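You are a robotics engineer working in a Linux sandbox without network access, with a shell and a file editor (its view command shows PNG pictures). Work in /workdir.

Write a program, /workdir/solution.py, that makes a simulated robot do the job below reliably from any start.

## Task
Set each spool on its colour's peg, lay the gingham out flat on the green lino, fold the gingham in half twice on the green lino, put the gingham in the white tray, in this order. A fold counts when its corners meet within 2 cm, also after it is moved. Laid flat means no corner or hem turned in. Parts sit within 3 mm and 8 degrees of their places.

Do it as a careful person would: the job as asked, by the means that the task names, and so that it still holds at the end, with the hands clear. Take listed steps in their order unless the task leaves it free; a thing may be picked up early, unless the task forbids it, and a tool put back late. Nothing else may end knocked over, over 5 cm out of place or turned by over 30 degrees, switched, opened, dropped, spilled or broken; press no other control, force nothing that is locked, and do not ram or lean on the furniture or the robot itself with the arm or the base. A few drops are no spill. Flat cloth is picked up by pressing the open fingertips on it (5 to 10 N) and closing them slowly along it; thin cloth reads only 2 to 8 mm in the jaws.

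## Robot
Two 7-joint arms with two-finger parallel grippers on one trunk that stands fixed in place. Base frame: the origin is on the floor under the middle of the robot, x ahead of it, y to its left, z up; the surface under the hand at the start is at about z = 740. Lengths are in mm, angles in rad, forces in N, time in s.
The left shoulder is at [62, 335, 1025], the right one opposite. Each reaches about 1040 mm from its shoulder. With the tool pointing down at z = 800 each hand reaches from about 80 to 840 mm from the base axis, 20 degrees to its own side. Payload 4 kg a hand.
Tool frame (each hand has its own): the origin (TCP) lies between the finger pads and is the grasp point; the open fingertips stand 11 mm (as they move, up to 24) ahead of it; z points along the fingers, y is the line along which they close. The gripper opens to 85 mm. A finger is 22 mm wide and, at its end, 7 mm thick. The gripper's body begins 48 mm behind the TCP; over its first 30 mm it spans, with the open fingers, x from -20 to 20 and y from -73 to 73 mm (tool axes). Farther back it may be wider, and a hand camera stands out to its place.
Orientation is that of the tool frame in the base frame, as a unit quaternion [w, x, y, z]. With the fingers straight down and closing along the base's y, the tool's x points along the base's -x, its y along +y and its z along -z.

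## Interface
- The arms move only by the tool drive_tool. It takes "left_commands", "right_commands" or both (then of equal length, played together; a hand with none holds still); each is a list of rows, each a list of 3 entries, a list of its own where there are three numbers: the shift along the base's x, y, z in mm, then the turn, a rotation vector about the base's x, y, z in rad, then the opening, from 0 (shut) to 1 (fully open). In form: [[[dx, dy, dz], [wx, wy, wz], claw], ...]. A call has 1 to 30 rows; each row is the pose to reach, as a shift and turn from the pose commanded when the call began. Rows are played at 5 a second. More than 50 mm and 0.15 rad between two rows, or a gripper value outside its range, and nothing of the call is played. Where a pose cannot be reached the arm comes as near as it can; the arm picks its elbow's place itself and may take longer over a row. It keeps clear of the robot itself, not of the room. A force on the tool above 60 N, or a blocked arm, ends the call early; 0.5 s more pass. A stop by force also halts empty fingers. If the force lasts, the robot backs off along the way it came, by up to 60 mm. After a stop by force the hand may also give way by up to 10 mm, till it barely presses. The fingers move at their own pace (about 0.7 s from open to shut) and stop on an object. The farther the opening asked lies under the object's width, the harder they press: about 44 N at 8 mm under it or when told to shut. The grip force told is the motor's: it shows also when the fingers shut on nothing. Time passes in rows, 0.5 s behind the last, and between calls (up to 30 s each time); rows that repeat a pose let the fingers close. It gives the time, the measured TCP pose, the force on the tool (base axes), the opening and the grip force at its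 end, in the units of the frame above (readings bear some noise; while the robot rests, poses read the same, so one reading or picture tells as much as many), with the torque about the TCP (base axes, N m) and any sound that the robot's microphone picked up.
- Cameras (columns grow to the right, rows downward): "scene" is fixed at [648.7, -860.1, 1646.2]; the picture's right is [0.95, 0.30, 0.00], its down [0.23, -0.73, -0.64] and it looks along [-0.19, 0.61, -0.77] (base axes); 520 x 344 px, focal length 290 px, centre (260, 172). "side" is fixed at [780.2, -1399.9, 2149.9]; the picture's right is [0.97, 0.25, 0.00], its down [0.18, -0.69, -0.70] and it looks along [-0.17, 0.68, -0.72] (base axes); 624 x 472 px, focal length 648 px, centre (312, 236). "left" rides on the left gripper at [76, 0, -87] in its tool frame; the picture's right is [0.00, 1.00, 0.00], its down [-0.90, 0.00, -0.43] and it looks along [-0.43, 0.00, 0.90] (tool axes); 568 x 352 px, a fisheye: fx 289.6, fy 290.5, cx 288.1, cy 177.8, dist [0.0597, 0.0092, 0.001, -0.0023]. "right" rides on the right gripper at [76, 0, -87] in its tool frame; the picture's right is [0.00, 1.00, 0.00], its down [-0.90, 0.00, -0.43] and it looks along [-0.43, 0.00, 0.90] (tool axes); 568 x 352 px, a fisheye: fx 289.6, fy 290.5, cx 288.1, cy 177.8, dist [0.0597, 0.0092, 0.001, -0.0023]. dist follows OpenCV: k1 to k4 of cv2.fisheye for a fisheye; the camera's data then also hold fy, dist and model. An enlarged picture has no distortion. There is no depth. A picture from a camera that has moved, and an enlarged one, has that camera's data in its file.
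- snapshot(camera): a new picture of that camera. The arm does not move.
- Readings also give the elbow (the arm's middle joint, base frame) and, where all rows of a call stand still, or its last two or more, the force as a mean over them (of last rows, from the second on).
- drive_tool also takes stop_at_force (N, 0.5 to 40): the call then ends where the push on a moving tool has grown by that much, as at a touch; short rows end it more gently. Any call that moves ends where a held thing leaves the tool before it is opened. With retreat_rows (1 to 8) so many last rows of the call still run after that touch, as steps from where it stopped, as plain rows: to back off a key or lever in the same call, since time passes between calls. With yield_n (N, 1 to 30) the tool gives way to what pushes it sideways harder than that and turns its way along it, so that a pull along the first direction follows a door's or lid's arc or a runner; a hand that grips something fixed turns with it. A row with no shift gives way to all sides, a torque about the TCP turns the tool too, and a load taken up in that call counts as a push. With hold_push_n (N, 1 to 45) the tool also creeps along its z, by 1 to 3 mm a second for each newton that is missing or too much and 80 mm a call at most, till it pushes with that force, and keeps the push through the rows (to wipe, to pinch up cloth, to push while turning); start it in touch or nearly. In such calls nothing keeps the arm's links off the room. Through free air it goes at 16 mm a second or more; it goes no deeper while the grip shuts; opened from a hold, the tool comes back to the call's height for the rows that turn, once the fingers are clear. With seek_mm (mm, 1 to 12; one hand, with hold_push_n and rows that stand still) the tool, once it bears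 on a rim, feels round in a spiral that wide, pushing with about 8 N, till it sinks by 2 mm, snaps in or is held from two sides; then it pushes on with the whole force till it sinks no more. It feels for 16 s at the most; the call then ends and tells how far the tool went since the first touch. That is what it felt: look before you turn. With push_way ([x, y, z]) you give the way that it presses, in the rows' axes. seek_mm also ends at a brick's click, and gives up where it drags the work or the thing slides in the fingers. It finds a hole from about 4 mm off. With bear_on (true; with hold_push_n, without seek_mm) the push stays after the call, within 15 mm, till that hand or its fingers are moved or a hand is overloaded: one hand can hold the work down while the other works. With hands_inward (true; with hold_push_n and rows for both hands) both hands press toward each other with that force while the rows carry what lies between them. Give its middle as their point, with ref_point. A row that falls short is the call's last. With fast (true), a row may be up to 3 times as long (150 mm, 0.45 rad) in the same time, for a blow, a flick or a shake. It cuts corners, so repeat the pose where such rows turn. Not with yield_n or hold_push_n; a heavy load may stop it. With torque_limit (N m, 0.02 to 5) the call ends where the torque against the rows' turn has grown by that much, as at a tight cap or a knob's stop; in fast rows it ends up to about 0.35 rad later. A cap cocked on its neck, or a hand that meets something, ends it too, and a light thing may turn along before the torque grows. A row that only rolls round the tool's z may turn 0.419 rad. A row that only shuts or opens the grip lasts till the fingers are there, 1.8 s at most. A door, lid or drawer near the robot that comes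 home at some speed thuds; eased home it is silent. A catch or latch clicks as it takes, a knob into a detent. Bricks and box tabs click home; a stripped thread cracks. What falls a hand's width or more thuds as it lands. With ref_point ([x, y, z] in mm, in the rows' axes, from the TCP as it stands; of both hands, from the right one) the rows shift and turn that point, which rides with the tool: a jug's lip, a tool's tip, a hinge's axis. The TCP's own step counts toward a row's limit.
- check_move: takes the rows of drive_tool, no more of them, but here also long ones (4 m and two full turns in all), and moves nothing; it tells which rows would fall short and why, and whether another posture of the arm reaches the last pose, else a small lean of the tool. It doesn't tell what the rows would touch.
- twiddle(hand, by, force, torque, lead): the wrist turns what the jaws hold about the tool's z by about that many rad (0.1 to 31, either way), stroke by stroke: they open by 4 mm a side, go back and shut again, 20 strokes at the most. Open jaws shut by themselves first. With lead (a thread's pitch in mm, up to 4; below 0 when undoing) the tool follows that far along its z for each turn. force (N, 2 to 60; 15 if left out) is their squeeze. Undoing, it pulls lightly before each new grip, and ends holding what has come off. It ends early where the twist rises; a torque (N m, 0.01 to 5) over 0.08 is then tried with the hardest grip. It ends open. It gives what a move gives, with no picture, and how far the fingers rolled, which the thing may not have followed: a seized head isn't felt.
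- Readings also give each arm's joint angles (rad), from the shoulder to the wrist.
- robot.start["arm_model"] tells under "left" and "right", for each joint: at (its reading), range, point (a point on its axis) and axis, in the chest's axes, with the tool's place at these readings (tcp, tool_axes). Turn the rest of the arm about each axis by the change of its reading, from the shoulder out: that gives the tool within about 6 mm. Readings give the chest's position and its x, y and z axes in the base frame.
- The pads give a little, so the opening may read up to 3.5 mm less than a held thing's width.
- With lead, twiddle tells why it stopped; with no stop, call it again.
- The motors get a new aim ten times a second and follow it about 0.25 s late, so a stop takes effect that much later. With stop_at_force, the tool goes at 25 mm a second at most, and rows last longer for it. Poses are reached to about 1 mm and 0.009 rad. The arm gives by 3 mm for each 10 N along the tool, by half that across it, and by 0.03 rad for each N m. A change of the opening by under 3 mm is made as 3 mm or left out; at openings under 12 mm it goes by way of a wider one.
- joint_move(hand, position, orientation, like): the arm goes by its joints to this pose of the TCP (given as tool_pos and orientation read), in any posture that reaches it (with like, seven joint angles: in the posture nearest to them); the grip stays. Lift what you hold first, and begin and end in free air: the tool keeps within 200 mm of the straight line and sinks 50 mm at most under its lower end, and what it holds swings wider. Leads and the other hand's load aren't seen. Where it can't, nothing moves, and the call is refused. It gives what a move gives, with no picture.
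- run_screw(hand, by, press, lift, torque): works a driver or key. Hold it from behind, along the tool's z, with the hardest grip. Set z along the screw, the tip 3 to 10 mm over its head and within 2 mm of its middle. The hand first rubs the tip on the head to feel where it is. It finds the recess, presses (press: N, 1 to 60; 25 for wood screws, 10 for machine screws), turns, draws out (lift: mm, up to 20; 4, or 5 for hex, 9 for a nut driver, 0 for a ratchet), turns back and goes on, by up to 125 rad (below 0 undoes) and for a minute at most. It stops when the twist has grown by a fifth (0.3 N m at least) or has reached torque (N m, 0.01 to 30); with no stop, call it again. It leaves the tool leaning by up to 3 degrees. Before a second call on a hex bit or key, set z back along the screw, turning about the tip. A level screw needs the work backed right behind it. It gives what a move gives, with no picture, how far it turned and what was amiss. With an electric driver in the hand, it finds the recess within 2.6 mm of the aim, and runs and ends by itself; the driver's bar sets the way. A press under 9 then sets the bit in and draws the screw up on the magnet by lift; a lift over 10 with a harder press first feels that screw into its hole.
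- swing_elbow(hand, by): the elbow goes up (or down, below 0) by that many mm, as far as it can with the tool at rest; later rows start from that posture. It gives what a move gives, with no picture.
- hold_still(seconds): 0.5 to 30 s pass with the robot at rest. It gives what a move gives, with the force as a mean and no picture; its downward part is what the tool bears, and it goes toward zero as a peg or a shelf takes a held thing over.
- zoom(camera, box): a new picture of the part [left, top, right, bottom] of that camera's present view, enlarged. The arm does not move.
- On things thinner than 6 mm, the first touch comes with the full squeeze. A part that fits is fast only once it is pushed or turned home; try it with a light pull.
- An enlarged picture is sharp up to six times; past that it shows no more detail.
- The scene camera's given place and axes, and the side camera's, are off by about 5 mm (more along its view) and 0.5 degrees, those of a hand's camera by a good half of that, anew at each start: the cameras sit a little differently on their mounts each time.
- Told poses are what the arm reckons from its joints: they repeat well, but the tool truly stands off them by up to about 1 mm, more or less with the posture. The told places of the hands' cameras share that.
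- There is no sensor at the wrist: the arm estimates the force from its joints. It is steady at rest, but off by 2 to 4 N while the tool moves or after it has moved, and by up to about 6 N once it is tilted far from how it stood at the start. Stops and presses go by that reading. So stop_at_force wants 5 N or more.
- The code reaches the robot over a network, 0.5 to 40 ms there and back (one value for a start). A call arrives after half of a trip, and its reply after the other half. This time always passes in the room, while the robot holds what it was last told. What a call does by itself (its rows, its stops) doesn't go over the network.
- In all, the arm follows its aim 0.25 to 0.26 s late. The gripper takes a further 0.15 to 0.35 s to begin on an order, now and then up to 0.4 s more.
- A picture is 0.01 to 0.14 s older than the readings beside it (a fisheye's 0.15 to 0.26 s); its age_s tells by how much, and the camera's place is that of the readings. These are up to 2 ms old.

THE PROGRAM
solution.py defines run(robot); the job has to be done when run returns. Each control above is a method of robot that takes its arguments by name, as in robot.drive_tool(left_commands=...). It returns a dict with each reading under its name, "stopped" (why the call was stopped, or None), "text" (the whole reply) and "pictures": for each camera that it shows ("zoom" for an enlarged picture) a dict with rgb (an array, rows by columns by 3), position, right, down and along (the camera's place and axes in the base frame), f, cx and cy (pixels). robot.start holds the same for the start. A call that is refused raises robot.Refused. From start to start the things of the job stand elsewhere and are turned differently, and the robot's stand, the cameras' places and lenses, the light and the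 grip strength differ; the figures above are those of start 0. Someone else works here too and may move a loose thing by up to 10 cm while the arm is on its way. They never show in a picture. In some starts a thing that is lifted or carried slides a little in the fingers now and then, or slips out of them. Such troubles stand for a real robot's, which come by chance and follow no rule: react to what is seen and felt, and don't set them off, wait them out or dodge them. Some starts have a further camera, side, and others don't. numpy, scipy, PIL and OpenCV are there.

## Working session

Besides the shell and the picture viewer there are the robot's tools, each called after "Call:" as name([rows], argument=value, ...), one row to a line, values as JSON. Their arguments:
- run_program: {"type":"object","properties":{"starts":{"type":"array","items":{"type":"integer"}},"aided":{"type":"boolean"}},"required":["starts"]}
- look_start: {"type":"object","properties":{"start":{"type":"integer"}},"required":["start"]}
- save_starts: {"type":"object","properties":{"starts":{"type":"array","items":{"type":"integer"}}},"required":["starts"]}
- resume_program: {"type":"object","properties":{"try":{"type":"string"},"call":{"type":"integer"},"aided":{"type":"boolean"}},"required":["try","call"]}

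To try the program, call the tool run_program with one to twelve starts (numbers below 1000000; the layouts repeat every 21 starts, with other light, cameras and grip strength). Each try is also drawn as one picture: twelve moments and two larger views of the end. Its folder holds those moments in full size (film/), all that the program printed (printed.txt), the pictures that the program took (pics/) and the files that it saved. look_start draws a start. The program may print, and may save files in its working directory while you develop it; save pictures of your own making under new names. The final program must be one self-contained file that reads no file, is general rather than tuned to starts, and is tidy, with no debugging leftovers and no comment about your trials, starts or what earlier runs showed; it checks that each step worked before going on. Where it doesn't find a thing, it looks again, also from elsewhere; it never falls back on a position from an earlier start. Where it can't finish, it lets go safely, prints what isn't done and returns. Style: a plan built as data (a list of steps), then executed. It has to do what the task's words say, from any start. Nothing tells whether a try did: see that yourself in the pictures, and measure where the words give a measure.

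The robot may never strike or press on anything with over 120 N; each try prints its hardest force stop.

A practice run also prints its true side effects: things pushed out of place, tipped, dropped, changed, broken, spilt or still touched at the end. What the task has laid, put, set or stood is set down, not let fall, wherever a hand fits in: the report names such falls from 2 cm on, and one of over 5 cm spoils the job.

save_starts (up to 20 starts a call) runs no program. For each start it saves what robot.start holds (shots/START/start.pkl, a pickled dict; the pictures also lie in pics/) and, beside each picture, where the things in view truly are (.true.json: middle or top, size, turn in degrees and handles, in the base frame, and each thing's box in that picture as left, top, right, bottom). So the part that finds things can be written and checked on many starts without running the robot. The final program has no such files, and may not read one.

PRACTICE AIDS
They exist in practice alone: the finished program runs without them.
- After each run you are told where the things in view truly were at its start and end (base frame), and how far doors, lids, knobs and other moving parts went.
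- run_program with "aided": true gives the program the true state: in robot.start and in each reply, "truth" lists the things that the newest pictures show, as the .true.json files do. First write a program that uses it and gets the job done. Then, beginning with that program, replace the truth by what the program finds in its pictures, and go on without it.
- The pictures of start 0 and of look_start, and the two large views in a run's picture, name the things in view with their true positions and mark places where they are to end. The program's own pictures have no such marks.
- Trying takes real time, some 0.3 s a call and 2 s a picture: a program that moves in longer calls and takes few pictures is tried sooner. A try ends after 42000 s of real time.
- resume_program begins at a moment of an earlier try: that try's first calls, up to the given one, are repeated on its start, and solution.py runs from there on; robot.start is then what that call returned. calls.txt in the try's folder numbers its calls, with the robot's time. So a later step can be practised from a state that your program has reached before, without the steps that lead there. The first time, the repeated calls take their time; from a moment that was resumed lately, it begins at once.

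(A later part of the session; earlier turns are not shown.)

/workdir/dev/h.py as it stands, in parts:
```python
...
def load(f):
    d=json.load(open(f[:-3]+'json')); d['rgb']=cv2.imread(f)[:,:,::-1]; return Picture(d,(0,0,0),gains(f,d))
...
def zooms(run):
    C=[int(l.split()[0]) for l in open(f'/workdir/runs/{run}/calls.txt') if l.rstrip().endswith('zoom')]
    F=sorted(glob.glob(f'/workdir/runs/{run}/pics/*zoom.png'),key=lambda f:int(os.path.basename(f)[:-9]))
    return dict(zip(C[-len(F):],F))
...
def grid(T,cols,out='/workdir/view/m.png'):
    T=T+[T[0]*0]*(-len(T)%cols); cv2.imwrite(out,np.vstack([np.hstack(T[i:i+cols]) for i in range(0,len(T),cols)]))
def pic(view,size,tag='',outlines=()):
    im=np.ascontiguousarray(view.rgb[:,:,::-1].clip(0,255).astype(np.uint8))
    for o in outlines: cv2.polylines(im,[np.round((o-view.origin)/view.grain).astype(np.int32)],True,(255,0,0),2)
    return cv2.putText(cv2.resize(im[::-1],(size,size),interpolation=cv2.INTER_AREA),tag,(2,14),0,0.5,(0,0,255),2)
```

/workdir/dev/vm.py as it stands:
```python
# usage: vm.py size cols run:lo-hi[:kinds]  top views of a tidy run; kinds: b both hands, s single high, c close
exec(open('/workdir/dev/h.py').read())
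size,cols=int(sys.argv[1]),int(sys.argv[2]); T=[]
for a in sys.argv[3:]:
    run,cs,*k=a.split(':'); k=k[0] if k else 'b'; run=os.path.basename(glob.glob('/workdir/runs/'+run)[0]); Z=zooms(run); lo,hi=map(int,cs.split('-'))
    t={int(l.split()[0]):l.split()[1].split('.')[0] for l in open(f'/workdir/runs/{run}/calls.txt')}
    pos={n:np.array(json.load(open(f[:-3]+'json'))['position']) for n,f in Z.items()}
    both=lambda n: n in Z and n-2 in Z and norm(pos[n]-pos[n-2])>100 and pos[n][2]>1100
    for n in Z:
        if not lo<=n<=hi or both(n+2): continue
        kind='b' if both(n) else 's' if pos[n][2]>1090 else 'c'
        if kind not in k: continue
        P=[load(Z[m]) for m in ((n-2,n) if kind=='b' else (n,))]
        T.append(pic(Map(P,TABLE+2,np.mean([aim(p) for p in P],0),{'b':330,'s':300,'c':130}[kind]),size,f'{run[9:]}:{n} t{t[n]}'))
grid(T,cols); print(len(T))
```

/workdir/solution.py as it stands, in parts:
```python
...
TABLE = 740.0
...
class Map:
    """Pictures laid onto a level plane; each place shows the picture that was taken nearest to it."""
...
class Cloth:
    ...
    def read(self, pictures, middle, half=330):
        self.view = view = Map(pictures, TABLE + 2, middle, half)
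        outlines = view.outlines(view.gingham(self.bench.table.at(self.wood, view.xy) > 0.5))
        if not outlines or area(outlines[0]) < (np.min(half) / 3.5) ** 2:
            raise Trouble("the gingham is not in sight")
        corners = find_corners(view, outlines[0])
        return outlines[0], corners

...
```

View /workdir/view/m.png

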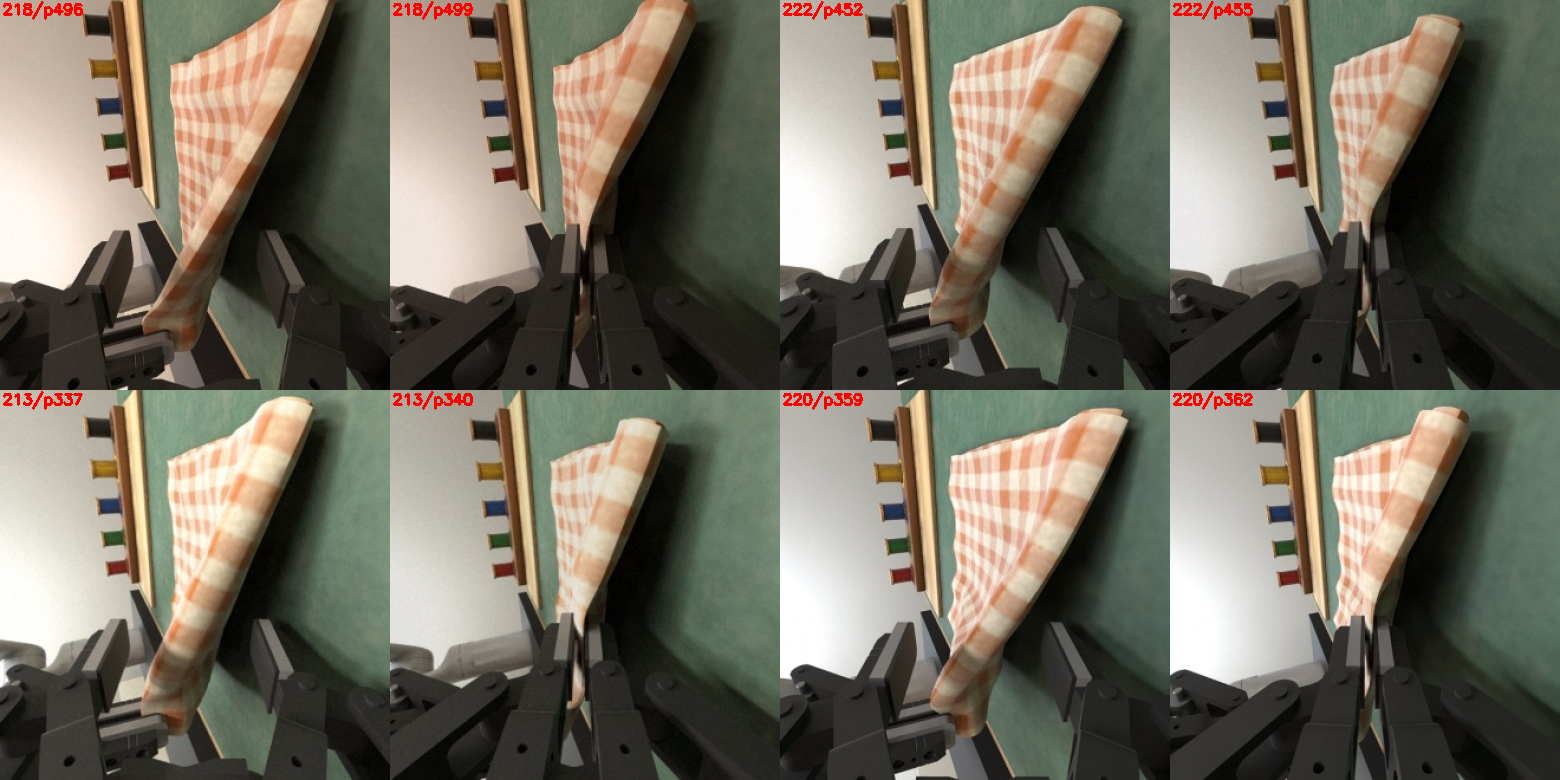

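```bash
cd /workdir && for r in runs/244_* runs/237_*; do grep -E "fold taken 20|K seen|hem held|hem landed|FOLD" $r/log.txt | grep -oE "\[[0-9]+, [0-9]+, [0-9]{1,2}, [0-9]+, [0-9]+, [0-9]+\]" | sed -E 's/.*, ([0-9]+)\]/\1/' | tr '\n' ' '; echo ${r: -3}; done; grep -h "^CORNER_FALL" runs/237_start160/solution.py runs/244_start210/solution.py; grep -h "TOW_HEIGHTS *=" runs/23[23]_start8/solution.py | cut -c1-200; ls runs/245_start250/film runs/245_start236/film runs/245_start245/film | tr '\n' ' '; sed -n 426,452p runs/245_start250/calls.txt | tr '\n' ';'; python3 - <<'E'
exec(open('/workdir/dev/h.py').read())
Z=zooms('245_start250'); T=[]
for n in (453,456):
    p=load(Z[n]); T.append(pic(Map([p],TABLE+12,(365,-350),115,0.33),700,str(n)))
grid(T,2)
E
```

```text
23 17 17 17 18 19 210
211
16 16 16 16 10 10 212
12 12 12 12 9 9 213
17 15 15 15 9 10 214
18 18 18 17 14 15 216
13 11 11 11 7 8 217
11 11 11 11 34 34 218
18 15 15 14 12 12 219
9 10 10 9 6 6 220
9 8 9 8 31 31 222
19 18 19 18 14 14 228
45 46 47 47 42 41 160
161
14 15 14 14 13 13 162
10 12 12 12 9 9 163
164
165
13 14 14 14 18 19 166
14 14 14 14 14 14 167
168
10 11 12 12 11 11 15 17 18 18 20 20 173
178
8 8 9 10 10 10 179
CORNER_FALL, HEM_SLACK, FOLD_LEAD = np.array([30.0, 29.0]), 10.0, 13.0
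CORNER_FALL, HEM_SLACK, FOLD_LEAD = np.array([25.0, 29.0]), 10.0, 13.0
TOW_HEIGHTS = (0, 25, 70), (14, 34, 58)
    TOW_HEIGHTS={232:((0,25,70,130,200),(14,45,100,100,58)),233:((0,15,35,200),(14,40,62,58))}[RUN]
TOW_HEIGHTS = (0, 25, 70), (14, 34, 58)
    TOW_HEIGHTS={232:((0,25,70,130,200),(14,45,100,100,58)),233:((0,15,35,200),(14,40,62,58))}[RUN]
runs/245_start236/film: 00_0s.png 01_57s.png 02_103s.png 03_172s.png 04_276s.png 05_435s.png 06_678s.png 07_840s.png 08_1043s.png 09_1292s.png 10_1594s.png 11_1926s.png  runs/245_start245/film: 00_0s.png 01_42s.png 02_96s.png 03_141s.png 04_226s.png 05_313s.png 06_488s.png 07_677s.png 08_839s.png 09_986s.png 10_1226s.png 11_1367s.png  runs/245_start250/film: 00_0s.png 01_41s.png 02_71s.png 03_108s.png 04_136s.png 05_192s.png 06_252s.png 07_368s.png 08_462s.png 09_636s.png 10_748s.png 11_865s.png 426 780.6 s zoom;427 783.8 s drive_tool;428 790.3 s drive_tool;429 791.2 s drive_tool;430 792.6 s drive_tool;431 795.0 s drive_tool;432 795.7 s drive_tool;433 796.5 s drive_tool;434 797.8 s drive_tool;435 801.5 s joint_move;436 803.5 s drive_tool;437 804.9 s drive_tool;438 806.8 s drive_tool;439 812.4 s drive_tool;440 813.3 s drive_tool;441 814.4 s drive_tool;442 816.3 s drive_tool;443 822.5 s drive_tool;444 829.1 s drive_tool;445 830.2 s drive_tool;446 831.6 s drive_tool;447 833.9 s drive_tool;448 835.3 s drive_tool;449 836.8 s joint_move;450 838.2 s joint_move;451 839.7 s drive_tool;452 840.8 s hold_still;
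```

View /workdir/view/m.png

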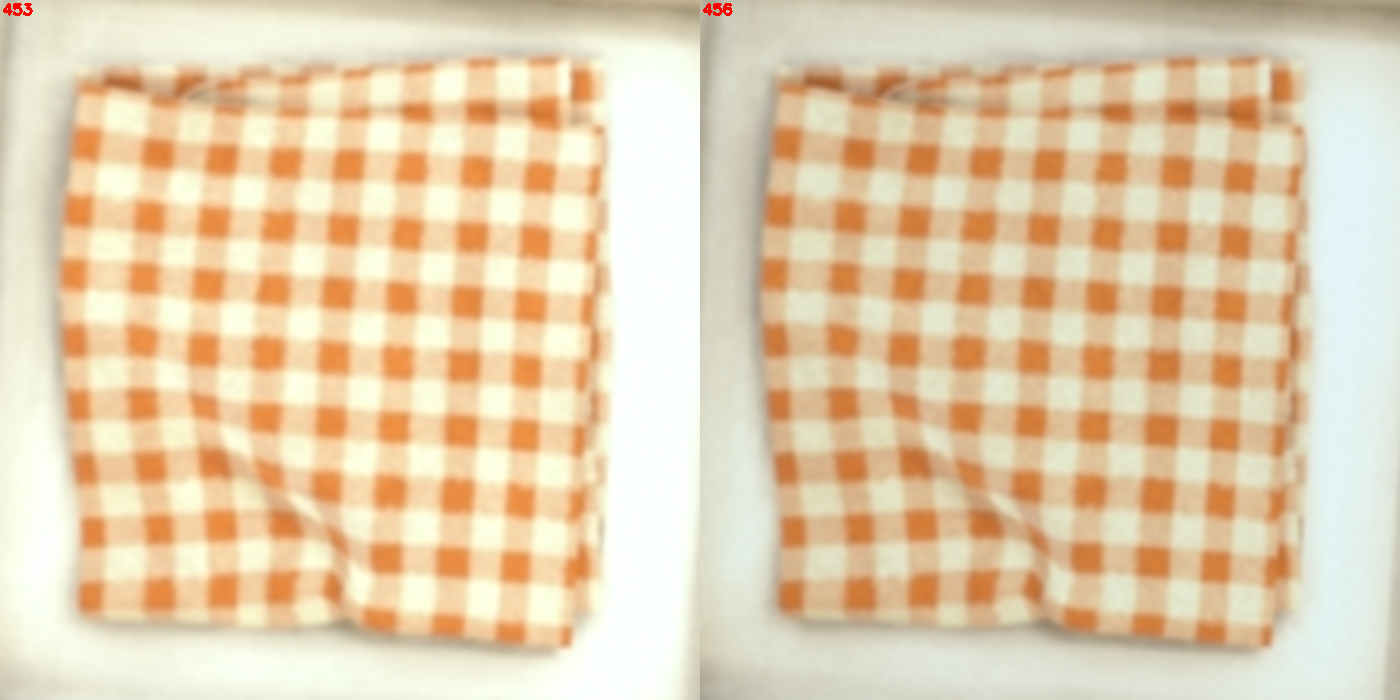

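```bash
cd /workdir && python3 dev/vm.py 200 8 '245_start245:425-730:bs' '245_start236:215-650:b'
```

```text
46
```

View /workdir/view/m.png

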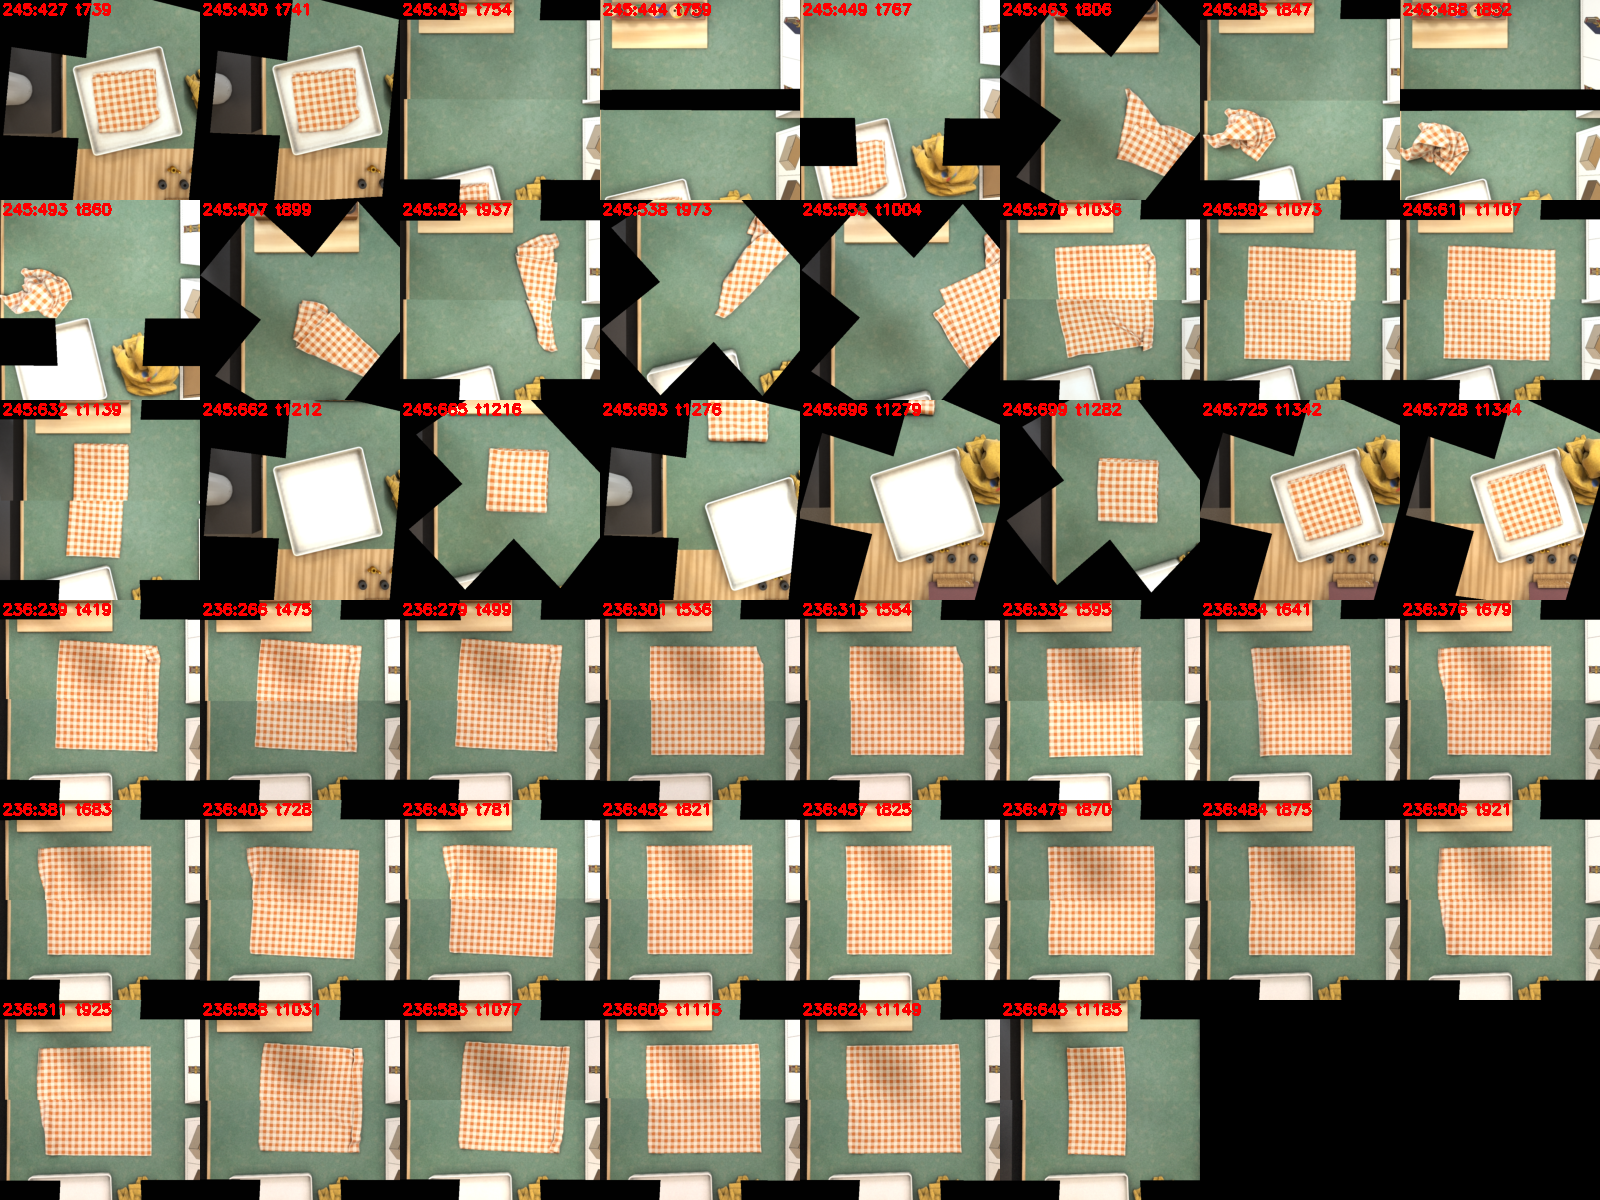

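```bash
cd /workdir && sed -n 665,693p runs/245_start245/calls.txt | tr '\n' ';'; echo; sed -n 400,426p runs/245_start245/calls.txt | tr '\n' ';'; echo; ls runs/245_start245/pics | grep -v zoom | head; cat dev/motion.py; for r in runs/244_* runs/237_*; do grep "joints" $r/log.txt | sed -n 2p; done
```

```text
665 1216.6 s zoom;666 1219.8 s drive_tool;667 1226.5 s drive_tool;668 1227.4 s drive_tool;669 1228.7 s drive_tool;670 1230.6 s drive_tool;671 1231.4 s drive_tool;672 1232.1 s drive_tool;673 1233.6 s drive_tool;674 1237.7 s joint_move;675 1239.8 s drive_tool;676 1241.1 s drive_tool;677 1242.4 s drive_tool;678 1248.0 s drive_tool;679 1248.9 s drive_tool;680 1250.0 s drive_tool;681 1251.8 s drive_tool;682 1257.9 s drive_tool;683 1260.8 s drive_tool;684 1262.1 s drive_tool;685 1262.8 s drive_tool;686 1264.2 s drive_tool;687 1264.9 s drive_tool;688 1265.6 s drive_tool;689 1272.6 s joint_move;690 1273.9 s joint_move;691 1275.3 s drive_tool;692 1276.3 s hold_still;693 1276.3 s zoom;
400 683.4 s zoom;401 687.2 s drive_tool;402 693.9 s drive_tool;403 694.8 s drive_tool;404 696.1 s drive_tool;405 698.1 s drive_tool;406 698.8 s drive_tool;407 699.5 s drive_tool;408 701.1 s drive_tool;409 704.6 s joint_move;410 706.6 s drive_tool;411 707.9 s drive_tool;412 709.2 s drive_tool;413 710.5 s drive_tool;414 711.5 s drive_tool;415 713.2 s drive_tool;416 715.1 s drive_tool;417 721.2 s drive_tool;418 727.9 s drive_tool;419 729.0 s drive_tool;420 730.3 s drive_tool;421 732.7 s drive_tool;422 734.0 s drive_tool;423 735.6 s joint_move;424 736.9 s joint_move;425 738.2 s drive_tool;426 739.3 s hold_still;
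000_left.json
000_left.png
000_right.json
000_right.png
000_scene.json
000_scene.png
000_side.json
000_side.png
import collections
import contextlib
import itertools

import cv2
import numpy as np
from scipy.spatial.transform import Rotation

HANDS = ("left", "right")
SHOULDER = {"left": np.array([62.0, 335.0, 1025.0]), "right": np.array([62.0, -335.0, 1025.0])}
UPPER_ARM, FOREARM, HAND_LENGTH = 421.0, 314.0, 310.0
FULL_OPENING = 85.0
DOWN = np.diag([-1.0, 1.0, -1.0])
CAMERA_AT = np.array([76.0, 0.0, -87.0])
UP = np.array([0.0, 0.0, 1.0])


def norm(v):
    return float(np.linalg.norm(v))


def unit(v):
    v = np.asarray(v, float)
    return v / max(norm(v), 1e-9)


def at(xy, z):
    return np.array([xy[0], xy[1], z], float)


def is_near(xy, places, within):
    return any(norm(xy - place) < within for place in places)


def heading(v):
    return float(np.arctan2(v[1], v[0]))


def toward(angle):
    return np.array([np.cos(angle), np.sin(angle)])


def across(v):
    return np.array([-v[1], v[0]], float)


def wrap(angle, period=2 * np.pi):
    return (angle + period / 2) % period - period / 2


def rotation(vector):
    return Rotation.from_rotvec(vector).as_matrix()


def other(hand):
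    return HANDS[hand == "left"]


def side_of(hand):
    return np.sign(SHOULDER[hand][1])


def tip_ahead(width):
    """How far the fingertips stand ahead of the TCP at this opening."""
    return float(np.sqrt(57.15 ** 2 - (width / 2 - 4.9) ** 2) - 32.8)


class Pose:
    """A hand's place, its yaw (not wrapped), the way and angle its tips lean, and its opening."""

    def __init__(self, p, yaw, lean=(0.0, 0.0), width=FULL_OPENING):
        self.p, self.yaw = np.array(p, float), float(yaw)
        self.lean, self.width = np.array(lean, float), float(width)

    @property
    def axes(self):
        return rotation([self.lean[1], -self.lean[0], 0]) @ rotation([0, 0, self.yaw]) @ DOWN

    def but(self, **changes):
        return Pose(**{**vars(self), **changes})

    def shifted(self, shift):
        return self.but(p=self.p + shift)

    def blend(self, goal, t):
        return Pose(**{k: v + t * (vars(goal)[k] - v) for k, v in vars(self).items()})


def split_axes(axes):
    """The yaw and lean of a tool frame."""
    z = axes[:, 2]
    lean = unit(z[:2]) * np.arccos(np.clip(-z[2], -1, 1))
    upright = rotation([lean[1], -lean[0], 0]).T @ axes
    return heading(-upright[:, 0]), lean


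def mid_yaw(hand, p):
    """The yaw at which the wrist's last joint stands in the middle of its range."""
    return heading(np.asarray(p)[:2] - SHOULDER[hand][:2]) + np.pi


def easy_yaw(hand, p, yaw, period=np.pi):
    """Of the yaws that are alike, the one that leaves the wrist most room."""
    middle = mid_yaw(hand, p)
    return middle + wrap(yaw - middle, period)


def in_reach(hand, pose, margin=30.0):
    z = pose.axes[:, 2]
    arm = pose.p - HAND_LENGTH * z - SHOULDER[hand]
    d = norm(arm)
    if not 265 < d < UPPER_ARM + FOREARM - margin:
        return False
    along = (d * d + UPPER_ARM ** 2 - FOREARM ** 2) / (2 * d)
    elbow = along * arm / d + np.sqrt(UPPER_ARM ** 2 - along ** 2) * unit(UP - arm * arm[2] / d ** 2)
    return unit(arm - elbow) @ z > np.cos(1.9)


def reachable(hand, pose):
    """The pose, with the tips leaning away from the shoulder as far as the arm needs."""
    outward = unit(pose.p[:2] - SHOULDER[hand][:2])
    for angle in np.arange(0, 1.3, 0.03):
        trial = pose.but(lean=pose.lean + angle * outward)
        if in_reach(hand, trial):
            return trial
    return pose


class Arms:
    """Moves the hands through absolute poses."""

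    def __init__(self, robot):
        self.robot, self.last = robot, robot.start
        self.asked = {h: 0.0 if self.last[h + "_finger_force"] > 5 else self.opening(h) for h in HANDS}

    def opening(self, hand):
        return min(float(self.last[hand + "_gripper_width"]), FULL_OPENING)

    def force(self, hand):
        return np.array(self.last[hand + "_force"], float)

    def pose(self, hand):
        w, x, y, z = self.last[hand + "_orientation"]
        yaw, lean = split_axes(Rotation.from_quat([x, y, z, w]).as_matrix())
        p = self.last[hand + "_tool_pos"]
        roll = self.last[hand + "_joint angles"][6] * (1 if hand == "left" else -1)
        guess = mid_yaw(hand, p) - roll
        return Pose(p, guess + wrap(yaw - guess), lean, self.asked[hand])

    def move(self, paths, step=45.0, turn=0.14, **options):
        """Takes each hand through its list of poses; the lists are equally long and played together."""
        now = {h: self.pose(h) for h in paths}
        rows = {h: [] for h in paths}
        for goals in zip(*paths.values()):
            legs = [(now[h], goal) for h, goal in zip(paths, goals)]
            count = max(self.rows_needed(a, b, step, turn) for a, b in legs)
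            for h, (a, b) in zip(paths, legs):
                rows[h] += [a.blend(b, (i + 1) / count) for i in range(count)]
                now[h] = b
        for first in range(0, len(next(iter(rows.values()))), 30):
            part = {h: rows[h][first:first + 30] for h in paths}
            self.last = self.robot.drive_tool(**{h + "_commands": self.encode(h, part[h]) for h in paths}, **options)
            self.asked.update({h: part[h][-1].width for h in paths})
            if self.last["stopped"]:
                return False
            if "hold_push_n" not in options and any(norm(self.pose(h).p - part[h][-1].p) > 8 for h in paths):
                return False
        return True

    @staticmethod
    def rows_needed(a, b, step, turn):
        tilt, roll = norm(b.lean - a.lean), abs(b.yaw - a.yaw)
        upright = max(norm(a.lean), norm(b.lean)) < 0.5
        angle = np.hypot(tilt, roll) * 1.05 if upright else tilt + roll
        return int(max(1, np.ceil(norm(b.p - a.p) / step), np.ceil(angle / turn)))

    def encode(self, hand, poses):
        base = self.pose(hand)
        return [[(q.p - base.p).tolist(), Rotation.from_matrix(q.axes @ base.axes.T).as_rotvec().tolist(),
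                 float(np.clip(q.width / FULL_OPENING, 0, 1))] for q in poses]

    def go(self, hand, *poses, **options):
        return self.move({hand: poses}, **options)

    def grip(self, widths):
        self.move({h: [self.pose(h).but(width=w)] for h, w in widths.items()})

    def rest(self, seconds=0.5):
        self.last = self.robot.hold_still(seconds=seconds)
  joints [-0.927, 0.894, -0.641, 1.808, -0.628, 1.178, 0.798]
  joints [-0.899, 0.838, -0.639, 1.97, -0.75, 1.056, 0.885]
  joints [-0.97, 0.878, -0.518, 1.733, -0.592, 1.346, 0.85]
  joints [-0.894, 0.88, -0.569, 1.777, -0.628, 1.257, 0.826]
  joints [-0.927, 0.855, -0.592, 1.874, -0.675, 1.175, 0.862]
  joints [-1.049, 0.862, -0.609, 1.866, -0.606, 1.211, 0.846]
  joints [-0.935, 0.846, -0.583, 1.88, -0.696, 1.166, 0.866]
  joints [-1.07, 0.869, -0.717, 1.967, -0.639, 1.061, 0.831]
  joints [-0.88, 0.892, -0.742, 1.93, -0.691, 0.993, 0.787]
  joints [-0.798, 0.89, -0.616, 1.782, -0.66, 1.178, 0.785]
  joints [-0.892, 0.902, -0.527, 1.674, -0.613, 1.34, 0.81]
  joints [-0.984, 0.873, -0.517, 1.759, -0.602, 1.335, 0.864]
  joints [-0.897, 0.887, -0.572, 1.775, -0.632, 1.255, 0.827]
  joints [-0.909, 0.871, -0.684, 1.913, -0.693, 1.058, 0.817]
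  joints [-0.744, 0.887, -0.674, 1.864, -0.738, 1.035, 0.798]
  joints [-0.923, 0.845, -0.583, 1.887, -0.682, 1.175, 0.867]
  joints [-0.937, 0.916, -0.414, 1.564, -0.576, 1.513, 0.864]
  joints [-0.939, 0.909, -0.421, 1.581, -0.571, 1.504, 0.862]
```

```bash
cd /workdir && wc dev/{motion,see,seecloth,bench,spools,tray,cloth,fold,plan}.py solution.py && cat dev/fold.py
```

```text
   189    795   6310 dev/motion.py
   368   2394  19091 dev/see.py
   150    992   7509 dev/seecloth.py
   190   1062   9172 dev/bench.py
   327   2035  17480 dev/spools.py
    71    389   3288 dev/tray.py
   457   2806  24220 dev/cloth.py
   280   1924  16356 dev/fold.py
    48    231   2181 dev/plan.py
  2036  12363 103019 solution.py
  4116  24991 208626 total


# ---------------------------------------------------------------- folding

FOLD_X, FOLD_DRAG, FOLD_WIDTH, FOLD_STROKE = 365.0, 330.0, 44.0, 20.0
FOLD_TILT = 0.17
EDGE_DEPTH, TOW_LEAN, EAR = 26.0, 1.18, 34.0
CORNER_FALL, HEM_SLACK, FOLD_LEAD = np.array([25.0, 29.0]), 10.0, 13.0
SIDEWAYS_POSTURE = [-1.2, 1.3, -1.2, 1.9, 0.25, 0.9, 1.7]
TRAILER, TOW_DRIFT = 135.0, 0.07


def towed(hitch, facing, bend, goal):
    """The places and headings of a cloth's front that is towed by way of the bend to the goal, and its slew at each."""
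    path = []
    for aim in (bend, goal):
        for place in np.linspace(hitch, aim, int(norm(aim - hitch) / 15) + 2)[1:]:
            slew = wrap(heading(place - hitch) - facing)
            hitch, facing = place, facing + norm(place - hitch) * np.sin(slew) / TRAILER
            path.append((*hitch, facing, slew))


def tow_path(hitch, facing, tray, lead):
    """The tow that keeps the cloth between the tray's walls and slews it least toward its open side."""
    axes = np.array([tray.way, across(tray.way)])

    def cost(path):
        ahead, aside = axes @ (path[:, :2] - tray.middle).T
        turn, slew = wrap(path[:, 2] - heading(tray.way)), np.maximum(path[:, 3], -0.5 * path[:, 3])
        behind = np.linspace(-EDGE_DEPTH, 2 * lead + EDGE_DEPTH, 12)[:, None]
        off = abs(aside - behind * turn - (behind - lead) * TOW_DRIFT)[ahead - behind > -TRAY_HALF].max()
        return (slew[ahead > -TRAY_HALF - 40].max() / 0.3) ** 2 + (slew.max() / 0.6) ** 2 + (off / 24) ** 2

    paths = [towed(hitch, facing, hitch + length * toward(facing + slew), tray.middle + [lead, aside] @ axes)
             for length, slew, aside in lattice((40, 80, 120, 160), np.linspace(-0.75, 0.75, 16), np.arange(-20, 21, 5))]
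    return min(paths, key=cost)


class Folder:
    """Folds the cloth twice and tows it into the tray."""

    def __init__(self, cloth, tray):
        self.cloth, self.tray, self.bench, self.arms = cloth, tray, cloth.bench, cloth.arms
        self.half = self.near = self.facing = None

    def check_fold(self, outline, size):
        """Layers that do not lie on each other make the outline larger than it should be."""
        self.cloth.sheet = sheet = Sheet(outline)
        excess = np.array([sheet.extent(way) for way in (across(self.facing), self.facing)]) - size[:, None]
        self.near = sheet.middle
        state(f"FOLD u {excess[0]} v {excess[1]} flaw {sheet.flaw:.1f} miss {miss()}")  # dev
        if abs(excess).max() > 16 or sheet.flaw > 12:
            raise Trouble("the corners do not meet")

    def check_strip(self):
        self.check_fold(self.cloth.inspect(self.near)[0], self.half * [1, 2])

    def check_square(self):
        """Checks the twice folded cloth, and that it lies either in the tray or well clear of it."""
        self.tray.find()
        self.check_fold(self.find_square(), self.half)
        closeup(self)  # dev
        sheet = self.cloth.sheet
        if not self.tray.holds(sheet.corners) and self.tray.beyond(sheet.edge_middles(self.facing)).min() < 95:
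            raise Trouble("the gingham lies on or against the tray's rim")

    def check_tray(self):
        self.check_square()
        if not self.tray.holds(self.cloth.sheet.corners):
            raise Trouble("the gingham is not inside the tray")

    def take_middle(self):
        """Pinches both ends of the stripe's edge that runs across the middle of the cloth."""
        cloth, bench = self.cloth, self.bench
        ends = dict(zip(HANDS, cloth.sheet.edge_middles(toward(np.pi / 2))[::2]))
        span = ends["left"] - ends["right"]
        way, inward = across(unit(span)), {hand: -side_of(hand) * unit(span) for hand in HANDS}
        wave = 1j * np.sign(stripes(cloth.view, ends["right"], way, unit(span), norm(span) - 4).imag)

        def pose(hand):
            return over_table(ends[hand] + FROM_HEM * inward[hand], heading(span) + np.pi * (hand == "right"), FOLD_WIDTH)

        bench.travel_both({hand: pose(hand).shifted(52 * UP).but(width=FULL_OPENING) for hand in HANDS})
        for hand in HANDS:
            view = Map([bench.picture(hand, FINGERTIPS)], TABLE + 2, ends[hand], 60, 0.5)
            seen = stripes(view, ends[hand], way, inward[hand], 4 + CHECK)
            print("  middle off", round(np.angle(seen / wave) / (2 * np.pi) * CHECK, 1), round(abs(seen), 3))  # dev
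            ends[hand] = ends[hand] + np.angle(seen / wave) / (2 * np.pi) * CHECK * way
        cloth.pinch({hand: pose(hand) for hand in HANDS})

    def fold_once(self):
        """Lifts the cloth by the middles of its side hems till both halves hang, and lays it down toward the robot."""
        cloth, arms = self.cloth, self.arms
        self.half = np.array([cloth.sheet.extent(way).mean() / 2 for way in np.eye(2)])
        drop = self.half[0]
        self.take_middle()
        left, right = (fingertips(arms.pose(hand))[:2] for hand in HANDS)
        gap, end = norm(left - right) + 1, np.array([FOLD_X, cloth.place[1]])

        def stage(xy, height, line=np.pi / 2):
            return {hand: by_fingertips(at(xy + side_of(hand) * gap / 2 * toward(line), TABLE + height),
                                        line + np.pi * (hand == "right"), hand=hand) for hand in HANDS}

        cloth.move_abreast([stage((left + right) / 2, height, heading(left - right)) for height in (98, drop + 13)] +
                           [stage(end + [FOLD_DRAG, 0], drop + 13)], step=30)
        arms.rest(1.0)
        state("hang")  # dev
        cloth.check_hold(HANDS)
        way_down = ((FOLD_DRAG, drop - 12), (0.65 * FOLD_DRAG, drop - 45), (60, 26), (35, 11), (FOLD_STROKE - 5, 8))
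        cloth.move_abreast([stage(end + [back, 0], height) for back, height in way_down], step=25)
        arms.grip({hand: 34 for hand in HANDS})
        cloth.press(HANDS, 3)
        cloth.bear({hand: [arms.pose(hand).shifted([-FOLD_STROKE, 0, 0])] for hand in HANDS}, 3)
        arms.move({hand: [arms.pose(hand).shifted([-8, 0, rise]) for rise in (20, 60)] for hand in HANDS}, step=15)
        self.near, self.facing = end + [drop / 2, 0], toward(-np.pi / 2)

    def take_fold(self, end, along, way, depth):
        """Pins the cloth that deep behind the end of a fold which faces that way, and sweeps the fold against the pin."""
        hand, cloth, arms = "left", self.cloth, self.arms

        def pose(shut):
            width = (1 - shut) * (depth + 12)
            height = 4.5 - width / 2 * np.sin(FOLD_TILT) + tip_ahead(width) - tip_ahead(0)
            middle = end + 13 * along + (6 - depth / 2 - 0.42 * shut * (depth + 12)) * way
            return by_fingertips(at(middle, TABLE + height), heading(along), -FOLD_TILT * way, hand).but(width=width)

        self.bench.park("right")
        self.bench.travel_both({hand: pose(0).shifted(12 * UP)})
        cloth.press([hand], PINCH_PUSH)
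        sunk = (arms.pose(hand).p - pose(0).p) * UP
        cloth.bear({hand: [pose(shut).shifted(sunk) for shut in np.linspace(0, 1, 8)[1:]]}, PINCH_PUSH)
        cloth.bear({hand: [arms.pose(hand).but(width=0)]}, PINCH_PUSH)
        cloth.rise([hand], 20)
        state(f"fold taken 20 {miss()}")  # dev
        cloth.check_hold([hand])

    def take_edge(self, raised, grip, aside, least):
        """Raises an edge through those poses of the left hand and shuts the right one on its faces, coming in that much aside."""
        bench, arms = self.bench, self.arms
        raised = [arms.pose("left").shifted(-12 * UP)] + raised
        bench.go("left", *raised[1:], step=20)
        state(f"K seen {miss()}")  # dev
        wait, close, inside = (grip.shifted(aside + deep * grip.axes[:, 2] + rise * UP)
                               for deep, rise in ((-90, 25), (-28, 3), (EDGE_DEPTH, 0)))
        bench.swing_to("right", wait.shifted(at(-40 * grip.lean, 75)), SIDEWAYS_POSTURE)
        print("  joints", arms.last["right_joint angles"])  # dev
        self.cloth.check_hold(["left"])
        bench.go("right", wait, close, step=25)
        bench.go("right", inside, step=15)
        eye(bench, "right")  # dev
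        arms.go("right", *[inside.blend(inside.shifted(-aside).but(width=14), t) for t in (0.25, 0.5, 0.75, 1)])
        arms.grip({"right": 0})
        state("pinched K"); eye(bench, "right")  # dev
        if arms.opening("right") < least:
            bench.go("right", inside, close, wait, step=15)
            bench.go("left", *raised[::-1], step=20)
            arms.grip({"left": PINCH_WIDTH})
            raise Trouble("not all the layers are in the fingers")

    def take_end(self):
        """Raises the right end's hems by the fold till they run straight up from their corners, and takes them near those."""
        end, other_end, corner = (self.cloth.sheet.corner(way) for way in ((-1, -1), (-1, 1), (1, -1)))
        along, hem = unit(other_end - end), unit(corner - end)
        self.take_fold(end, along, across(along), 20)
        corner, reach = at(end + self.half[0] * hem, TABLE + 4), self.half[0] - 13
        ways = [unit(at(inward * along - np.cos(slope) * hem, np.sin(slope)))
                for slope, inward in ((0.35, 0.14), (0.65, 0.23), (0.97, 0.35))]
        grip = by_fingertips(corner + EAR * ways[-1] - at(4 * (along + hem), 0), np.pi + heading(along), 0.98 * along)
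        self.take_edge([by_fingertips(corner + reach * way, np.pi / 2, (0.25, -0.25), "left") for way in ways],
                       grip.but(width=FULL_OPENING), at(-14 * hem, 0), 1.9)
        return reach - EAR - 3

    def lower_corner(self, start):
        """Where the corners that stay on the lino are seen, and the way of their hem from there."""
        view = Map([self.bench.picture("right", WIDE)], TABLE + 4, start + [0, 230], 100)
        patch = view.seen & (view.warmth > 0.11) & (self.bench.table.at(self.cloth.wood, view.xy) < 0.5)
        outlines = view.outlines(view.grown(view.grown(patch & (view.xy[..., 1] > start[1] + 165), -1.5), 1.5))
        top(view, outlines[:1])  # dev
        corner = max(find_corners(view, outlines[0]) if outlines else [], key=lambda corner: corner.xy.sum(), default=None)
        inward = corner and corner.hem_toward(corner.xy - [100, 0]).along
        state(f"K+ seen {corner.xy} q {corner.quality:.2f} from start {corner.xy - start} inward {np.degrees(wrap(heading(inward) - np.pi)):.1f}")  # dev
        if not corner or norm(corner.xy - start - [10, 235]) > 60 or inward[0] > -0.9:
            raise Trouble("the lower corners are out of place")
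        return corner.xy, inward

    def turn_over(self, gap):
        """Carries the held end over the other one and lays its corners on those that it sees there."""
        cloth, arms = self.cloth, self.arms

        def stage(xy, height, turned, tilt, inward=toward(np.pi), landed=0.0):
            turn = wrap(heading(inward) - np.pi)
            span = (gap - landed * HEM_SLACK) * inward - landed * FOLD_LEAD * across(inward)
            return {"left": by_fingertips(at(xy + span, TABLE + height), np.pi / 2 + turned * np.pi + turn,
                                          (0.45 - 0.1 * turned, 0), "left"),
                    "right": by_fingertips(at(xy, TABLE + height), 2 * np.pi + turn,
                                           (-0.38 * np.sin(turned * np.pi), tilt), "right")}

        now = {hand: arms.pose(hand) for hand in HANDS}
        start = np.array([FOLD_X + 15 + gap, min(fingertips(now["left"])[1], -88)])
        level, spans, stages = stage(start, 170, 0.1, 0.5), [norm(fingertips(now["right"]) - fingertips(now["left"])), gap], []
        for t in (0.25, 0.5, 0.75, 1):
            left, right = (now[hand].blend(level[hand], t) for hand in HANDS)
            span = fingertips(right) - fingertips(left)
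            stages.append({"left": left, "right": right.shifted(np.interp(t, [0, 1], spans) * unit(span) - span)})
        cloth.move_abreast(stages + [stage(start - [0, 30], 145, 0.1, 0.5)], step=25)
        state("hem level")  # dev
        cloth.check_hold(HANDS)
        way_over = ((20, 135, 0.35, 0.2), (90, 135, 0.55, 0.0), (145, 95, 0.9, -0.2))
        cloth.move_abreast([stage(start + [0, ahead], *rest) for ahead, *rest in way_over], step=20)
        cloth.check_hold(HANDS)
        corner, inward = self.lower_corner(start)
        self.facing = back = across(inward)
        end = corner + CORNER_FALL @ [inward, back] + HEM_SLACK * inward
        cloth.move_abreast([stage(end + short * back, height, 1, -0.2, inward, landed)
                            for short, height, landed in ((30, 48, 0.7), (8, 22, 1), (0, 13, 1))], step=15)
        state(f"laid {miss()} {fingertips(arms.pose('right'))}")  # dev
        cloth.brush_down(["left"], inward)
        arms.go("right", arms.pose("right").shifted(at(-HEM_SLACK * inward, 0)))
        cloth.brush_down(["right"], -back)
        self.near = corner + self.half @ [inward, back] / 2

    def fold_twice(self):
        """Takes the right end of the folded cloth by its two corners and lays it on the left end."""
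        self.turn_over(self.take_end())
        self.bench.go_home()

    def find_square(self):
        """The outline of the folded cloth, on the lino or in the tray."""
        tray = self.tray
        view = Map([self.bench.look("right", self.near, 400, box=WIDE)], TABLE + 6, self.near, 230)
        in_tray, at_tray = (view.box(tray.middle, tray.way, half, half) for half in (TRAY_INSIDE, TRAY_HALF + 22))
        white = np.percentile(view.saturation[in_tray & view.seen], 25) if (in_tray & view.seen).any() else 0
        cloth = view.gingham((self.bench.table.at(self.cloth.wood, view.xy) > 0.5) & ~in_tray)
        cloth &= ~at_tray | (view.saturation > max(white + 0.12, 0.2))
        outlines = view.outlines(view.grown(view.grown(view.grown(view.grown(cloth, -2), 10), -20), 12))
        top(view, outlines[:1])  # dev
        if not outlines or area(outlines[0]) < 100 ** 2:
            raise Trouble("the folded gingham is not where it was")
        return view.outlines(view.filled(hull(view.xy[cloth & view.grown(view.filled(outlines[0]), 5)])))[0]

    def take_front(self):
        """Raises the near end of the second fold with the left hand, so that the right one can take its middle."""
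        arms = self.arms
        near, far = (self.cloth.sheet.corner(self.facing + side * across(self.facing)) for side in (-1, 1))
        along = unit(far - near)
        back = across(along)
        self.take_fold(near, along, -back, 28)
        raised = [by_fingertips(at(near + out * along + 25 * back, TABLE + height), heading(along), -0.1 * back, "left")
                  for out, height in ((20, 32), (34, 63))]
        grip = by_fingertips(at((near + far) / 2 + 4 * back, TABLE + 48), np.pi + heading(along), TOW_LEAN * back)
        self.take_edge(raised, grip.but(width=62), 8 * UP, 2.6)
        self.bench.go("left", raised[0], step=20)
        arms.grip({"left": 24})
        self.bench.go("left", *[arms.pose("left").shifted(at(-30 * along, rise)) for rise in (25, 100)], step=20)
        state(f"hem held {miss()}")  # dev
        self.bench.park("left")

    def tow(self):
        """Draws the held cloth over the rim into the tray."""
        hand, arms, tray = "right", self.arms, self.tray
        held, lead = arms.pose(hand), self.half[1] / 2 - EDGE_DEPTH - 3
        path = tow_path(fingertips(held)[:2], heading(-held.lean), tray, lead)
        to_go = np.linalg.norm(path[:, :2] - path[-1, :2], axis=1)
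        heights = np.minimum(np.interp(to_go, (0, 25, 70), (14, 34, 58)), 42 + 5 * np.arange(len(path)))
        leans = np.interp(to_go, (0, 70, 250), (0.3, 1, TOW_LEAN))
        arms.go(hand, *[by_fingertips(at((x, y), TABLE + height), facing + 1.5 * np.pi, -lean * toward(facing))
                        for (x, y, facing, _), height, lean in zip(path, heights, leans)])
        state(f"hem landed {miss()}")  # dev
        self.facing = -unit(arms.pose(hand).lean)
        self.near = fingertips(arms.pose(hand))[:2] - lead * self.facing
        if norm(fingertips(arms.pose(hand))[:2] - path[-1, :2]) > 25:
            raise Trouble("the gingham stayed behind")
        self.cloth.brush_down([hand], self.facing)

    def put_away(self):
        if not self.tray.holds(self.cloth.sheet.corners):
            self.take_front()
            self.tow()
            self.bench.go_home()
```

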